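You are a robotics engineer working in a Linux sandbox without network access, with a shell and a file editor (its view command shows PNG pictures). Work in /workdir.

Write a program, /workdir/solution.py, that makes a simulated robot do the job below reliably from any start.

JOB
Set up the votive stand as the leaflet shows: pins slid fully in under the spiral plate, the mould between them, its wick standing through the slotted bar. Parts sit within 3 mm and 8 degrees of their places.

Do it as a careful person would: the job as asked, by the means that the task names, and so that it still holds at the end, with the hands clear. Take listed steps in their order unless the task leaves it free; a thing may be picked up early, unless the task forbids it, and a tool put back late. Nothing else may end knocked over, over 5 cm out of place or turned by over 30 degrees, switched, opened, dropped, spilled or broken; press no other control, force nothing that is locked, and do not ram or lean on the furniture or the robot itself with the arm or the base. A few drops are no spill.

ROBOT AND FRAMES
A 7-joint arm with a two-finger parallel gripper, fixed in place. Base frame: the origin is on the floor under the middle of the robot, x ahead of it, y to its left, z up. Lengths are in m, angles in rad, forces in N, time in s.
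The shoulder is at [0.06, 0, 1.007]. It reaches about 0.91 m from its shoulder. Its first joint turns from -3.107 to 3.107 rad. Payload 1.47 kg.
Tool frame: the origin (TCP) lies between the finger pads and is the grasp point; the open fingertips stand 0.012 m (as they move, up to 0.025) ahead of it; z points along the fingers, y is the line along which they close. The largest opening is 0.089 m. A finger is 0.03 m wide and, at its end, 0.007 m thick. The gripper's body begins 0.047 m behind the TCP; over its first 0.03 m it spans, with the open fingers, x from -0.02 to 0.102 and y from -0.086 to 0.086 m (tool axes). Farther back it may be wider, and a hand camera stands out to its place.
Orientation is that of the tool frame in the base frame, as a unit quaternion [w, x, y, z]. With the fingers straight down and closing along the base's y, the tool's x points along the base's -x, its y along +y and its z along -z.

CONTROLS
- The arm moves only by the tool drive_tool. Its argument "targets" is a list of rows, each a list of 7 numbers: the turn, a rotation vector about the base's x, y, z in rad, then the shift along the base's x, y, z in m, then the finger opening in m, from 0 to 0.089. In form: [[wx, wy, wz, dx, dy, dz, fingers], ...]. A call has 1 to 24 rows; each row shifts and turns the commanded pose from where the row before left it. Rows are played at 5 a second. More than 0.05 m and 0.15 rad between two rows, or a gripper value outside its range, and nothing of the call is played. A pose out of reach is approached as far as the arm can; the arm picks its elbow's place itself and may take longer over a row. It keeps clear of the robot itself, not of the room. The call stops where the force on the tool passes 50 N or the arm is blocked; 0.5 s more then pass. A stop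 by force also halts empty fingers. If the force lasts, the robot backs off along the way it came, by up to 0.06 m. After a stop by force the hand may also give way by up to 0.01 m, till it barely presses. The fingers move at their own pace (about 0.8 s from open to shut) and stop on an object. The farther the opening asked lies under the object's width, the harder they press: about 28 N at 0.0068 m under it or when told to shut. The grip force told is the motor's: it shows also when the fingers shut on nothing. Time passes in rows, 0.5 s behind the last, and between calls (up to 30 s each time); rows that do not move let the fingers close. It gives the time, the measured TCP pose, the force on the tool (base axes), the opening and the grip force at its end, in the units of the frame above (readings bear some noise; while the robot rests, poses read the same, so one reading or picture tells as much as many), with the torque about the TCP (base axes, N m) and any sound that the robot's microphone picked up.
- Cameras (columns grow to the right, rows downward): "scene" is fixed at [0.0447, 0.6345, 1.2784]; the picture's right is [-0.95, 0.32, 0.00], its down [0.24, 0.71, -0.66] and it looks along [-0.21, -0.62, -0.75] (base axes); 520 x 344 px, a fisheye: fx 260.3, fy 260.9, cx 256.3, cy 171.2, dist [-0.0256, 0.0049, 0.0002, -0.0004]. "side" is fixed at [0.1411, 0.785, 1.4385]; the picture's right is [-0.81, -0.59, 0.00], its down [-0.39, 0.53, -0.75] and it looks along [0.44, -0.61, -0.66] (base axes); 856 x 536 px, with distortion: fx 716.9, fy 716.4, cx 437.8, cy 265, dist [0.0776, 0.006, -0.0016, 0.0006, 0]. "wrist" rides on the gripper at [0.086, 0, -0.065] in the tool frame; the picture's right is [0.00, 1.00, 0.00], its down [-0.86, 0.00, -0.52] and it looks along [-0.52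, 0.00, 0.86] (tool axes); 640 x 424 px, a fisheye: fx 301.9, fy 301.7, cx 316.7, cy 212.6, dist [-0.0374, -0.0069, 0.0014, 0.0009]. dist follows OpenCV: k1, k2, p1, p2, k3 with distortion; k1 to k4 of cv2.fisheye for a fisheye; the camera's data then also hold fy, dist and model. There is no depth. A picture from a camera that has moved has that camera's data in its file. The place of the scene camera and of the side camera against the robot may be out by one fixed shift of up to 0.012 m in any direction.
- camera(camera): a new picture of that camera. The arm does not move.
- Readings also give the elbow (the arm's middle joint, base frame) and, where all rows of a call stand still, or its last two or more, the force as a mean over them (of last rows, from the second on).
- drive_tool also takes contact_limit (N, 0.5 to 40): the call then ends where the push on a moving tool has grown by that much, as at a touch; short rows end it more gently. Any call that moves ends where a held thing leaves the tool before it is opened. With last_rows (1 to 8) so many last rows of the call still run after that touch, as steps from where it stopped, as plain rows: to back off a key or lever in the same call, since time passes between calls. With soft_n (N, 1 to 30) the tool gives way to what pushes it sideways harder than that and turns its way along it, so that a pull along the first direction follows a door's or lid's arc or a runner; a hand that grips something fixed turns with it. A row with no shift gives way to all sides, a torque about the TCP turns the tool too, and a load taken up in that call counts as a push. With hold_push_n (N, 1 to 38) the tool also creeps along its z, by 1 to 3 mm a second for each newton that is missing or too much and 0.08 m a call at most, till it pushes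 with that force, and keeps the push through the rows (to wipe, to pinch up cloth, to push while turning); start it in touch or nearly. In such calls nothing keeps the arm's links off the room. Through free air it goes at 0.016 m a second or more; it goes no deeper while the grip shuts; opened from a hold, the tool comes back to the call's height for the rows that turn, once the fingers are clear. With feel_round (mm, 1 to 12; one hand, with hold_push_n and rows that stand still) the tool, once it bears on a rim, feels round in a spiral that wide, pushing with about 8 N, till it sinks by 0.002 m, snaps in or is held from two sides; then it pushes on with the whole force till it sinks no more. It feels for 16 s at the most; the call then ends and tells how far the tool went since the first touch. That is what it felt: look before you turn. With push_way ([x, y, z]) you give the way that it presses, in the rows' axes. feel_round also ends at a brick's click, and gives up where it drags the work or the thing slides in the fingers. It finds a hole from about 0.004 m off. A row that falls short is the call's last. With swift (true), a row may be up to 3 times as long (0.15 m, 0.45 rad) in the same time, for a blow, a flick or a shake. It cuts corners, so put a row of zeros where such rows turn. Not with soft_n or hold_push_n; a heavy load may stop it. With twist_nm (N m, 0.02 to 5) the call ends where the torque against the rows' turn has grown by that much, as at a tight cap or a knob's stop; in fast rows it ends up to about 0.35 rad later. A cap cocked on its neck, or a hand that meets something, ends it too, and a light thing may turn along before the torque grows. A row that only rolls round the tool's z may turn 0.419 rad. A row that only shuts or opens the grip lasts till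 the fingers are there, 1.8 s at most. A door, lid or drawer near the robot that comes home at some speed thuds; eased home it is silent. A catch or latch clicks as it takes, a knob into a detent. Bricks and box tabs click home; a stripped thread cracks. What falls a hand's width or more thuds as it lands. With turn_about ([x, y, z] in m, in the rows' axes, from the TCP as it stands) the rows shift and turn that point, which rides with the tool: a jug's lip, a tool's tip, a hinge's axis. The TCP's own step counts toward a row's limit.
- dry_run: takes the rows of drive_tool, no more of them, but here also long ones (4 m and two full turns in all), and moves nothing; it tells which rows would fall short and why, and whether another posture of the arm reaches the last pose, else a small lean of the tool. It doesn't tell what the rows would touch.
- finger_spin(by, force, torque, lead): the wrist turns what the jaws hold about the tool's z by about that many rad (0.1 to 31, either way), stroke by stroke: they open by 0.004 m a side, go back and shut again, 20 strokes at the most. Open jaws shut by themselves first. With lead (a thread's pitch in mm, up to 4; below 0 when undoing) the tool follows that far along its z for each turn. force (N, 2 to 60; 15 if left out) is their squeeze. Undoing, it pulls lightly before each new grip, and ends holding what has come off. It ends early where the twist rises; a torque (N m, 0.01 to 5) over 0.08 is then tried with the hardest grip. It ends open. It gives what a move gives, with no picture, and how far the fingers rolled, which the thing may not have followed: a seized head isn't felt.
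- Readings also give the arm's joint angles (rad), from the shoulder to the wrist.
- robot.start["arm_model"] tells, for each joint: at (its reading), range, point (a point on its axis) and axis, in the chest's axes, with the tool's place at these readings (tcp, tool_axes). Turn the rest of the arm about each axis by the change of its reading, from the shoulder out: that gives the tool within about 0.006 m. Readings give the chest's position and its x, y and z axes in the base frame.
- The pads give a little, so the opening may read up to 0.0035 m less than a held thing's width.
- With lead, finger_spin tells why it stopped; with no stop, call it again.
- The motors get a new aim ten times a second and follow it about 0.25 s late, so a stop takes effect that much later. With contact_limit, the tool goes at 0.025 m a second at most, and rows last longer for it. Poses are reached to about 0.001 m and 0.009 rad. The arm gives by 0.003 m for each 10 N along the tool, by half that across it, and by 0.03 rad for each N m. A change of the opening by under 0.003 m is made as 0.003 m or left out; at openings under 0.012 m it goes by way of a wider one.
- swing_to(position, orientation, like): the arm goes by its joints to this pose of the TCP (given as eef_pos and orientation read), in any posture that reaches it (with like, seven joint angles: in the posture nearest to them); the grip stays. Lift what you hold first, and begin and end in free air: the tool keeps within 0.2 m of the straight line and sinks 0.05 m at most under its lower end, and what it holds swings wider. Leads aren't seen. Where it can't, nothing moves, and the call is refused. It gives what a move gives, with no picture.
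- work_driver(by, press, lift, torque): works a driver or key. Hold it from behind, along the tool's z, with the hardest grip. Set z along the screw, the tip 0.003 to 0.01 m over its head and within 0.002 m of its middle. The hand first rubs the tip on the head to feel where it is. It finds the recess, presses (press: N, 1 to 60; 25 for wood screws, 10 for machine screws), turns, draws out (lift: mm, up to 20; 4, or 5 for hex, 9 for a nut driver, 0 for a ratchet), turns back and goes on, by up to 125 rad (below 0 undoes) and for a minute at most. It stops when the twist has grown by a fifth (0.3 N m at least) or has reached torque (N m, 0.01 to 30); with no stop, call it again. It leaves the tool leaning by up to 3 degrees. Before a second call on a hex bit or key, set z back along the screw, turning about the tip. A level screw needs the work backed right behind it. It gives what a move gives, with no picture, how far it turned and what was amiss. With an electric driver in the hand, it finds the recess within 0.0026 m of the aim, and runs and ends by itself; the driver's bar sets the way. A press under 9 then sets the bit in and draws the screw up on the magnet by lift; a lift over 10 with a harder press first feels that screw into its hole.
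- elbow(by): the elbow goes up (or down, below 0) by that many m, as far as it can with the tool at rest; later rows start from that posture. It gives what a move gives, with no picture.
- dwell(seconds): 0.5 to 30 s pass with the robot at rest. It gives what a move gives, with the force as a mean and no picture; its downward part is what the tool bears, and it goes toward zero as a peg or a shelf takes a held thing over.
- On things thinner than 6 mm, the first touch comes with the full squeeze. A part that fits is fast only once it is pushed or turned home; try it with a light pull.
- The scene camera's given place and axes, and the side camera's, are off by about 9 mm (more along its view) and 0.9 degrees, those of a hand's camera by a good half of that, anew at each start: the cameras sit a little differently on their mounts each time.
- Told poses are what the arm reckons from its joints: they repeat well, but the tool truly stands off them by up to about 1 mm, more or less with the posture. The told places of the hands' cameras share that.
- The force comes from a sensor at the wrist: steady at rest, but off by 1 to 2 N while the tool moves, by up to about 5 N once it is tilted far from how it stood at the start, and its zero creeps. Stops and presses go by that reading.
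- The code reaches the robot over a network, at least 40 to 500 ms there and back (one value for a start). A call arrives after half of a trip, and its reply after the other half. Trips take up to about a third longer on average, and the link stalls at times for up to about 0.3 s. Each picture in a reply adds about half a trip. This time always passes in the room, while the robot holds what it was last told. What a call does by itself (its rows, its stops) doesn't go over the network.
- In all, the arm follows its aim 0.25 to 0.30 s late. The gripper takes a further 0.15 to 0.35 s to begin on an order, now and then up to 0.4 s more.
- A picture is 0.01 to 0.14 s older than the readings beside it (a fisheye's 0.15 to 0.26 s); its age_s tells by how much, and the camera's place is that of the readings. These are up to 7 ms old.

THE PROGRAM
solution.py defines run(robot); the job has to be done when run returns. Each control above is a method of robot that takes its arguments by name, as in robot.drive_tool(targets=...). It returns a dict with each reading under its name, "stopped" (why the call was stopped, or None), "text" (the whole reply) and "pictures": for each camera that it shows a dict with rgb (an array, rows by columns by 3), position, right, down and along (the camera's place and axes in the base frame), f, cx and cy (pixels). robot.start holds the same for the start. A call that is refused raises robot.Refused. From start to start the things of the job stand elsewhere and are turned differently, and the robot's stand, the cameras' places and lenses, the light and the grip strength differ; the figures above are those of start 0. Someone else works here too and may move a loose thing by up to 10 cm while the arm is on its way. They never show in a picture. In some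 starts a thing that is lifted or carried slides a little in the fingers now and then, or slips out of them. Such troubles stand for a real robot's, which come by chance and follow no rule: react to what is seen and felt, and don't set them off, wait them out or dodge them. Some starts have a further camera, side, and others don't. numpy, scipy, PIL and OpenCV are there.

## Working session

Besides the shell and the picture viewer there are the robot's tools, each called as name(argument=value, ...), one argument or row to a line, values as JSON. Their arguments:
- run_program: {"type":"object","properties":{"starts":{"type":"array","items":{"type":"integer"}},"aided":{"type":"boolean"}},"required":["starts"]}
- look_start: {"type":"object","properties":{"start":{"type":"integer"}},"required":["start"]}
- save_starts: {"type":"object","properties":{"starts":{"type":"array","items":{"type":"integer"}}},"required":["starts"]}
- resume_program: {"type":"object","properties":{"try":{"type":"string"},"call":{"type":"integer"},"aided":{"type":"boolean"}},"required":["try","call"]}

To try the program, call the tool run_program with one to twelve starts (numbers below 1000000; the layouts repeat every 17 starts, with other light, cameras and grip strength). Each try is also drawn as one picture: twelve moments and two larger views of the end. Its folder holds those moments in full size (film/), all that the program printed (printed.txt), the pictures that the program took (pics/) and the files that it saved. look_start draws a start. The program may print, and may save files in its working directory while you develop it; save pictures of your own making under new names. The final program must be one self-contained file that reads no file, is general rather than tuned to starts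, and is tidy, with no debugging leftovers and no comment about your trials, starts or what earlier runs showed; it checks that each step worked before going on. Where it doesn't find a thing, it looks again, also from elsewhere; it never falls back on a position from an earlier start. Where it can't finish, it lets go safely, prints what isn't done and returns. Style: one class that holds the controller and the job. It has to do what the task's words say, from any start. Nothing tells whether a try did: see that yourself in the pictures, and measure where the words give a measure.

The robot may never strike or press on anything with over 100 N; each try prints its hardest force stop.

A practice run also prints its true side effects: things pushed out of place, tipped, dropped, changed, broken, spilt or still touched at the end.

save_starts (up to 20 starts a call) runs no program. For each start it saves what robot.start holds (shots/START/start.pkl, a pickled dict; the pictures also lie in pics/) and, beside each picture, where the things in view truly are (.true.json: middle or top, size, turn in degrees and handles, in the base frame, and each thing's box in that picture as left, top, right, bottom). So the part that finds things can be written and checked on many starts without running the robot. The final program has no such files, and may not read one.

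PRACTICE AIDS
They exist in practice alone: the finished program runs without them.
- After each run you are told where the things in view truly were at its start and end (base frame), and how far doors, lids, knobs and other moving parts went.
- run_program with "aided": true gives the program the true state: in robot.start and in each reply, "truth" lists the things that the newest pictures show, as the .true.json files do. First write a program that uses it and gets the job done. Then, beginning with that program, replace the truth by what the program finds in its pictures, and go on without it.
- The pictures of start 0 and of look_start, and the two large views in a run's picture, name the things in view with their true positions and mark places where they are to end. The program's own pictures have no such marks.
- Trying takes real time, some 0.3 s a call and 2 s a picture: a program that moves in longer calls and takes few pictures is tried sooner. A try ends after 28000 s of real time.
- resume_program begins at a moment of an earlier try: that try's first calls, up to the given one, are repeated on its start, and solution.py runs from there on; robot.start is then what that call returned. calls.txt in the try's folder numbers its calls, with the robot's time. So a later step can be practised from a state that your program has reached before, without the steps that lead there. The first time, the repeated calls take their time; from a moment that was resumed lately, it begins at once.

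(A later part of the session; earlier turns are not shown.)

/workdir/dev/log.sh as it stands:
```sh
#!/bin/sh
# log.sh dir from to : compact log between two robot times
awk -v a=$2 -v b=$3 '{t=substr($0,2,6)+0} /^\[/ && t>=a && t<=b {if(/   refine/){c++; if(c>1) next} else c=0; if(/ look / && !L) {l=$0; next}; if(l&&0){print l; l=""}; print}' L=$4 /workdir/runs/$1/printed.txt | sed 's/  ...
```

run_program(
  starts=[5,8,9,10],
  aided=true,
)

```text
start 5: the program ran to its end; ended at 597 s after 364 calls; force stops 0; side effects: none; picture: runs/017_start5/film.png
truly, at the start (base frame, m): sliding pin middle [0.444, 0.337, 0.736], turned -125.0 degrees; sliding pin middle [0.531, 0.413, 0.736], turned -52.0 degrees; sliding pin middle [0.73, 0.337, 0.736], turned -49.0 degrees; sliding pin middle [0.622, 0.435, 0.736], turned -113.0 degrees; spiral plate middle [0.488, 0.109, 0.733], turned -139.0 degrees; votive mould middle [0.739, 0.446, 0.745], turned 91.0 degrees; short wooden wick middle [0.722, 0.175, 0.763], turned -90.0 degrees; slotted bar middle [0.722, 0.065, 0.735], turned -90.0 degrees
truly, at the end (base frame, m): sliding pin middle [0.637, 0.333, 0.739], turned -179.0 degrees; sliding pin middle [0.605, 0.3, 0.739], turned -90.0 degrees; sliding pin middle [0.637, 0.269, 0.739], turned 0.0 degrees; sliding pin middle [0.669, 0.3, 0.739], turned -2.0 degrees; spiral plate middle [0.637, 0.292, 0.743], turned -92.0 degrees; votive mould middle [0.637, 0.3, 0.761], turned 83.0 degrees; short wooden wick middle [0.637, 0.301, 0.781], turned -90.0 degrees; slotted bar middle [0.638, 0.301, 0.79], turned -91.0 degrees; votive stand leaflet middle [0.884, 0.379, 0.848], turned -92.0 degrees
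4.6 y-90.1 l0.4) support 0.85
[ 591.1|362]    refine wick [82, 83, 84] (636.4,300.2,740.6 y-90.1 l0.0) -> (637.6,300.6,740.6 y-91.2 l0.5) support 0.97
[ 591.1|362]    refine bar [82, 83, 84] (636.4,300.2,784.6 y-90.1 l0.0) -> (637.6,301.0,785.1 y-91.6 l1.6) support 0.97
[ 591.1|362] inspect first pin:0.18 second pin:0.23 third pin:0.15 fourth pin:0.12 plate:0.38 mould:0.08 wick:0.43 bar:0.55 
[ 592.9|363] set_fingers 40.0 -> 40.0 force 0.0 F [-0.2, -0.3, 0.6] 
The votive stand is set up.
                                                                                                                                                                                                                                                                                                                                                                                                                                                                                                                                                                                                                                                                                                                                                                                                                                                                                                                                                                                                                                                                                                                                                                                                                                                                                                                                                                                                                                                                                                                                                                                                                                                                                                                                                                                                                                                                                                                                                                            
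EVENTS +first | +second | +third | +fourth | +plate | +mould | +wick | +bar | maxj3 1.7
missing [] cpu 25

start 8: the program ran to its end; ended at 604 s after 393 calls; force stops 0; side effects: none; picture: runs/017_start8/film.png
truly, at the start (base frame, m): sliding pin middle [0.436, 0.345, 0.736], turned -67.0 degrees; sliding pin middle [0.412, 0.457, 0.736], turned -106.0 degrees; sliding pin middle [0.552, 0.436, 0.736], turned -111.0 degrees; sliding pin middle [0.698, 0.505, 0.736], turned -116.0 degrees; spiral plate middle [0.459, 0.128, 0.733], turned -81.0 degrees; votive mould middle [0.654, 0.444, 0.745], turned 116.0 degrees; short wooden wick middle [0.672, 0.175, 0.763], turned -90.0 degrees; slotted bar middle [0.672, 0.065, 0.735], turned -90.0 degrees
truly, at the end (base frame, m): sliding pin middle [0.619, 0.3, 0.739], turned 0.0 degrees; sliding pin middle [0.587, 0.333, 0.739], turned 180.0 degrees; sliding pin middle [0.587, 0.268, 0.739], turned -91.0 degrees; sliding pin middle [0.555, 0.3, 0.739], turned -179.0 degrees; spiral plate middle [0.586, 0.292, 0.743], turned -92.0 degrees; votive mould middle [0.587, 0.3, 0.761], turned 113.0 degrees; short wooden wick middle [0.587, 0.3, 0.781], turned -90.0 degrees; slotted bar middle [0.587, 0.3, 0.79], turned -90.0 degrees; votive stand leaflet middle [0.835, 0.388, 0.848], turned -86.0 degrees
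.5 y-90.1 l0.1) support 0.84
[ 598.0|391]    refine wick [85, 86, 87] (587.4,300.0,741.3 y-90.1 l0.0) -> (586.6,299.7,741.5 y-90.2 l0.2) support 0.98
[ 598.0|391]    refine bar [85, 86, 87] (587.4,300.0,785.3 y-90.1 l0.0) -> (587.3,299.3,785.7 y-90.1 l0.7) support 0.94
[ 598.0|391] inspect first pin:0.39 second pin:0.18 third pin:0.36 fourth pin:0.30 plate:0.33 mould:0.29 wick:0.29 bar:0.30 
[ 599.6|392] set_fingers 40.0 -> 40.0 force 0.0 F [-0.6, -0.6, -0.3] 
The votive stand is set up.
                                                                                                                                                                                                                                                                                                                                                                                                                                                                                                                                                                                                                                                                                                                                                                                                                                                                                                                                                                                                                                                                                                                                                                                                                                                                                                                                                                                                                                                                                                                                                                                                                                                                                                                                                                                                                                                                                                                                                                            
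EVENTS +first | +second | +third | +fourth | +plate | +mould | +wick | +bar | maxj3 1.2
missing [] cpu 27

start 9: the program ran to its end; ended at 719 s after 435 calls; force stops 0; side effects: none; picture: runs/017_start9/film.png
truly, at the start (base frame, m): sliding pin middle [0.572, 0.354, 0.736], turned -104.0 degrees; sliding pin middle [0.516, 0.38, 0.736], turned -120.0 degrees; sliding pin middle [0.631, 0.347, 0.736], turned 62.0 degrees; sliding pin middle [0.71, 0.38, 0.736], turned -47.0 degrees; spiral plate middle [0.486, 0.119, 0.733], turned -81.0 degrees; votive mould middle [0.817, 0.35, 0.745], turned -176.0 degrees; short wooden wick middle [0.722, 0.075, 0.763], turned -90.0 degrees; slotted bar middle [0.722, -0.035, 0.735], turned -90.0 degrees
truly, at the end (base frame, m): sliding pin middle [0.669, 0.2, 0.739], turned -90.0 degrees; sliding pin middle [0.637, 0.232, 0.739], turned 180.0 degrees; sliding pin middle [0.637, 0.168, 0.739], turned 0.0 degrees; sliding pin middle [0.605, 0.2, 0.739], turned -90.0 degrees; spiral plate middle [0.636, 0.192, 0.743], turned -92.0 degrees; votive mould middle [0.636, 0.2, 0.761], turned 173.0 degrees; short wooden wick middle [0.635, 0.2, 0.781], turned -90.0 degrees; slotted bar middle [0.635, 0.2, 0.79], turned -90.0 degrees; votive stand leaflet middle [0.898, 0.069, 0.848], turned -97.0 degrees
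3 y-90.2 l0.3) support 0.98
[ 713.1|433]    refine bar [102, 103, 104] (637.2,200.2,784.7 y-89.9 l0.0) -> (635.9,199.6,784.7 y-89.9 l0.2) support 0.97
[ 713.1|433] inspect first pin:0.14 second pin:0.22 third pin:0.15 fourth pin:0.09 plate:0.39 mould:0.60 wick:0.69 bar:0.59 
[ 714.9|434] set_fingers 40.0 -> 39.9 force 0.0 F [-0.6, 0.3, 0.3] 
The votive stand is set up.
                                                                                                                                                                                                                                                                                                                                                                                                                                                                                                                                                                                                                                                                                                                                                                                                                                                                                                                                                                                                                                                                                                                                                                                                                                                                                                                                                                                                                                                                                                                                                                                                                                                                                                                                                                                                                                                                                                                                                                            
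EVENTS REAL-SLIP pin | !the pin slipped from the fingers | hunt pin l4 z1 t0.99 | hunt pin l1 z1 t0.97 | hunt pin l1 z1 t1.00 | +first | +second | +third | +fourth | +plate | +mould | +wick | +bar | maxj3 1.8
missing [] cpu 37

start 10: the program ran to its end; ended at 568 s after 356 calls; force stops 0; side effects: none; picture: runs/017_start10/film.png
truly, at the start (base frame, m): sliding pin middle [0.552, 0.374, 0.736], turned -63.0 degrees; sliding pin middle [0.535, 0.425, 0.736], turned -93.0 degrees; sliding pin middle [0.522, 0.339, 0.736], turned -90.0 degrees; sliding pin middle [0.664, 0.387, 0.736], turned -83.0 degrees; spiral plate middle [0.496, 0.044, 0.733], turned -85.0 degrees; votive mould middle [0.708, 0.474, 0.745], turned 8.0 degrees; short wooden wick middle [0.722, 0.125, 0.763], turned -90.0 degrees; slotted bar middle [0.722, 0.015, 0.735], turned -90.0 degrees
truly, at the end (base frame, m): sliding pin middle [0.605, 0.25, 0.739], turned -92.0 degrees; sliding pin middle [0.637, 0.282, 0.739], turned -90.0 degrees; sliding pin middle [0.669, 0.251, 0.739], turned -90.0 degrees; sliding pin middle [0.637, 0.219, 0.739], turned -1.0 degrees; spiral plate middle [0.637, 0.242, 0.743], turned -92.0 degrees; votive mould middle [0.637, 0.25, 0.761], turned -3.0 degrees; short wooden wick middle [0.637, 0.25, 0.781], turned -90.0 degrees; slotted bar middle [0.638, 0.251, 0.79], turned -89.0 degrees; votive stand leaflet middle [0.855, 0.253, 0.848], turned -90.0 degrees
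5.0 y-90.0 l0.1) support 0.91
[ 561.8|354]    refine wick [82, 83, 84] (636.6,250.5,740.9 y-90.0 l0.0) -> (637.4,250.2,740.6 y-88.8 l0.3) support 0.93
[ 561.8|354]    refine bar [82, 83, 84] (636.6,250.5,784.9 y-90.0 l0.0) -> (637.7,250.8,785.1 y-89.0 l0.7) support 0.97
[ 561.8|354] inspect first pin:0.17 second pin:0.28 third pin:0.18 fourth pin:0.24 plate:0.27 mould:0.10 wick:0.26 bar:0.44 
[ 563.4|355] set_fingers 40.0 -> 40.3 force 0.0 F [0.3, -0.3, -0.1] 
The votive stand is set up.
                                                                                                                                                                                                                                                                                                                                                                                                                                                                                                                                                                                                                                                                                                                                                                                                                                                                                                                                                                                                                                                                                                                                                                                                                                                                                                                                                                                                                                                                                                                                                                                                                                                                                                                                                                                                                                                                                                                                                                            
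EVENTS +first | +second | +third | +fourth | +plate | +mould | +wick | +bar | maxj3 1.2
missing [] cpu 27
```

View /workdir/runs/017_start9/film.png

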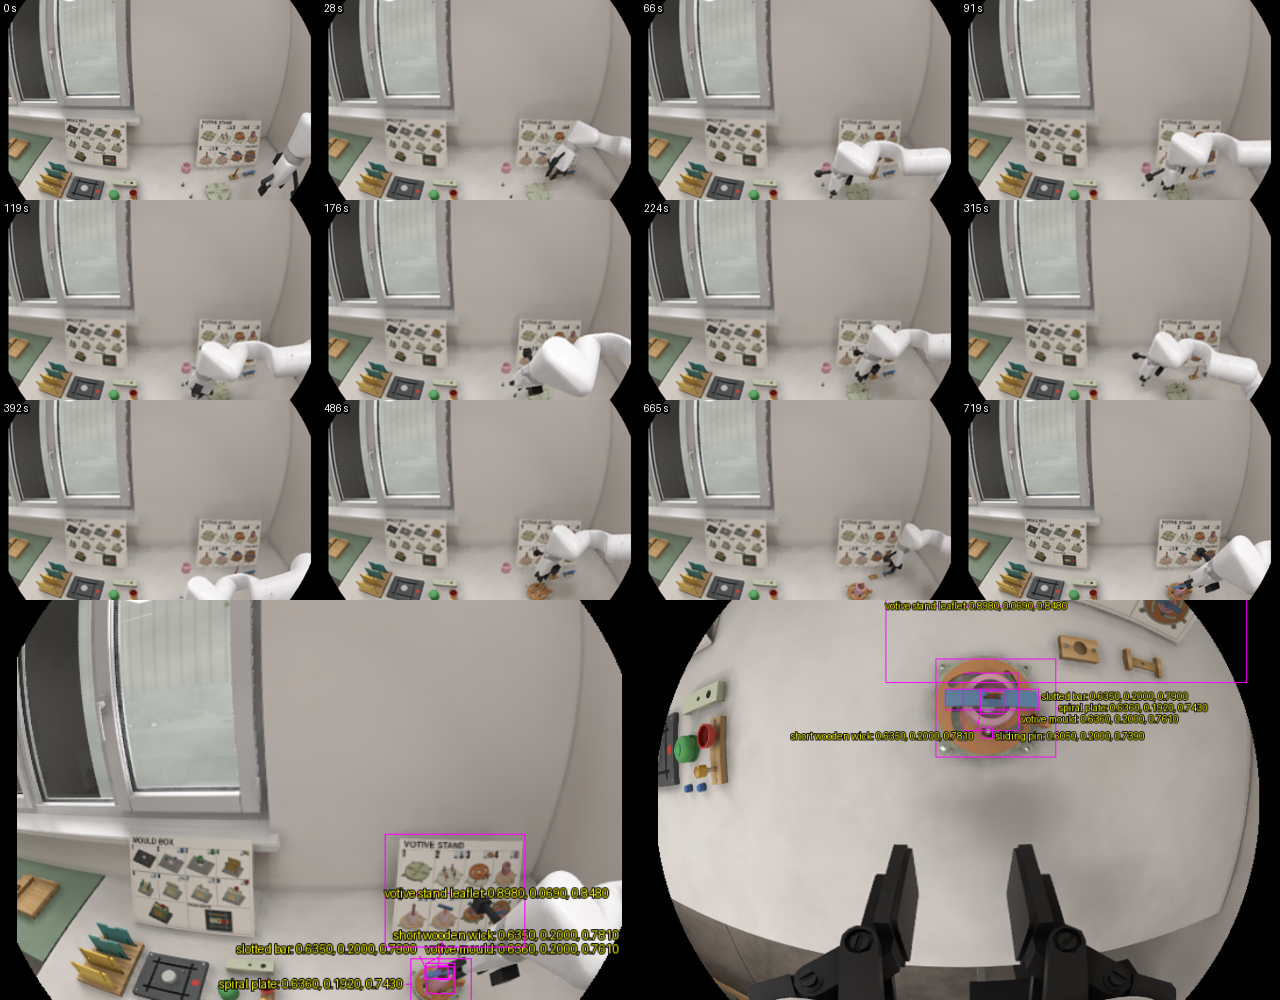

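```bash
cd /workdir; dev/log.sh 017_start9 50 260 0 200 | head -50
```

```text
[ 58.2|35] survey bar(722.7,-34.9,730.7 y90.2 l0.0) wick(723.0,74.9,718.7 y95.6 l0.0) mould(817.7,351.3,718.7 y71.6 l0.0) plate(484.7,127.5,718.7 y-80.1 l0.0) pin(710.0,380.8,718.7 y133.4 l0.0) pin(51
[ 58.2|35] plan_fitting first pin place (637.3,161.7,760.4 h90.1 p0.0 r0.0) 
[ 58.2|35] TAKE pin (631.1,347.1,718.7 y153.0 l0.0) tool (628.0,340.8,757.4 h63.0 p0.0 r0.0)
[ 62.4|36] set_fingers 22.0 -> 22.4 force 0.1 F [0.0, -0.1, -0.2] 
[ 67.6|39] refine pin [12] (631.1,346.1,718.7 y153.0 l0.0) -> (630.9,346.0,718.7 y151.8 l0.0) support 1.00
[ 70.0|42] refine pin [13] (630.9,346.0,718.7 y151.8 l0.0) -> (630.6,345.6,718.7 y152.5 l0.0) support 1.00
[ 71.9|44] settle miss [ 0.18 0.1 -0.73] turn [-0.16 0.71 -0.01] 
[ 74.0|45] drive {'contact_limit': 4} -> (627.5,340.0,757.6 h62.5 p-0.5 r-0.6) miss [-0.4 0.4 0.2] F [0.1, 0.1, 0.2] w 22.4 
[ 75.6|46] set_fingers 0.0 -> 8.0 force 24.0 F [-0.1, 0.0, 0.0] 
[ 77.8|49] refine pin [14] (630.4,345.4,727.3 y152.5 l0.3) -> (630.7,345.4,727.3 y151.1 l0.3) support 1.00
[ 79.8|50] !! the pin slipped from the fingers
[ 81.5|51] set_fingers 22.0 -> 22.0 force 0.0 F [-0.1, 0.1, 0.1] 
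[ 106.9|66] HUNT pin [15, 16, 17, 18, 19] [562.0, 209.0, 719.0] [702.0, 349.0, 779.0] -> (572.2,353.3,720.0 y76.6 l4.2) trust 0.99 err [-0.9 -0.1 -0.1] tilt 0 cpu 3
[ 133.1|81] HUNT pin [20, 21, 22, 23, 24] [501.0, 284.0, 719.0] [641.0, 424.0, 779.0] -> (634.9,325.4,720.1 y59.6 l1.1) trust 0.97 err [-0.3 0.7 0.1] tilt 0 cpu 3
[ 158.4|96] HUNT pin [25, 26, 27, 28, 29] [565.0, 256.0, 719.0] [705.0, 396.0, 779.0] -> (709.6,380.2,720.1 y44.1 l1.1) trust 1.00 err [-0.1 0.2 0.1] tilt 0 cpu 3
[ 177.5|105] survey pin(709.6,380.2,720.1 y44.1 l1.1) bar(723.0,-35.0,730.7 y90.3 l0.0) wick(722.6,75.2,722.7 y92.1 l0.0) mould(817.6,351.0,718.7 y71.1 l0.0) plate(484.8,127.4,718.7 y-79.8 l0.0) pin(5
[ 177.5|105] plan_fitting first pin place (637.3,161.7,760.4 h90.1 p0.0 r0.0) 
[ 177.5|105] TAKE pin (634.9,325.6,718.7 y149.3 l0.0) tool (640.9,322.0,757.4 h149.3 p0.0 r0.0)
[ 181.0|106] set_fingers 22.0 -> 22.0 force 0.1 F [0.1, 0.0, 0.1] 
[ 189.4|110] refine pin [32] (634.9,324.6,718.7 y149.3 l0.0) -> (635.2,324.8,718.7 y149.3 l0.0) support 1.00
[ 191.8|113] refine pin [33] (635.2,324.8,718.7 y149.3 l0.0) -> (635.4,324.7,718.7 y149.5 l0.0) support 1.00
[ 192.9|114] settle miss [ 0.19 -0.29 0.77] turn [ 0.02 -0.36 0.01] 
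[ 195.1|115] drive {'contact_limit': 4} -> (641.5,320.6,756.7 h149.5 p-0.4 r0.2) miss [ 0. -0.3 -0.7] F [-0.2, 0.3, 0.2] w 22.0 
[ 196.6|116] set_fingers 0.0 -> 8.0 force 24.6 F [-0.1, 0.3, 0.3] 
[ 198.8|119] refine pin [34] (635.4,324.5,727.8 y149.5 l0.2) -> (635.5,324.3,727.8 y149.8 l0.4) support 0.91
[ 204.0|122] refine pin [35] (637.3,165.2,735.0 y90.3 l0.1) -> (637.5,165.3,734.8 y89.4 l0.2) support 0.66
[ 205.1|123] settle miss [-0. -0.26 -0.16] turn [ 0.09 0.34 -0.66] 
[ 208.1|124] drive {'contact_limit': 2.5} -> (637.8,156.8,759.8 h90.0 p-0.1 r-0.4) miss [ 0.6 -0.1 8.1] stopped in row 12 F [-0.1, 0.3, 0.2] w 8.0 
[ 208.1|124] feel_in True over 0.14 
[ 211.3|125] drive {'contact_limit': 3} -> (637.5,160.5,759.7 h90.0 p-0.1 r-0.4) miss [-0.3 -7.3 -0.1] stopped in row 13 F [-0.1, -0.6, 0.0] w 8.0 
[ 212.7|126] set_fingers 22.0 -> 21.7 force 0.1 F [-0.3, 0.2, 0.0] 
[ 214.4|127] fit first pin 
[ 231.0|136] refine pin [36, 37, 38] (637.3,168.7,721.7 y-89.9 l0.0) -> (637.5,168.5,721.8 y-89.7 l0.0) support 0.86
[ 231.0|136] inspect first pin:0.20 
[ 241.2|142] survey pin(709.6,380.2,720.1 y44.1 l1.1) bar(722.6,-34.9,730.7 y90.2 l0.0) wick(722.2,75.6,722.7 y92.2 l0.0) mould(817.3,351.2,718.7 y71.6 l0.0) plate(484.7,127.7,718.7 y-80.3 l0.0) pin(5
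[ 241.2|142] plan_fitting second pin place (675.7,200.2,760.4 h-179.9 p0.0 r0.0) 
[ 241.2|142] TAKE pin (571.3,353.9,718.7 y167.8 l0.0) tool (578.1,352.5,757.4 h167.8 p0.0 r0.0)
[ 244.7|143] set_fingers 22.0 -> 21.7 force 0.1 F [-0.1, 0.1, 0.0] 
[ 253.6|147] refine pin [41] (572.3,352.9,718.7 y167.8 l0.0) -> (572.6,353.3,718.7 y166.4 l0.0) support 1.00
[ 255.9|150] refine pin [42] (572.6,353.3,718.7 y166.4 l0.0) -> (572.6,353.2,718.7 y166.6 l0.0) support 1.00
[ 258.0|152] settle miss [ 0.21 -0.22 0.07] turn [ 0.62 -0.65 -0.05] 
```

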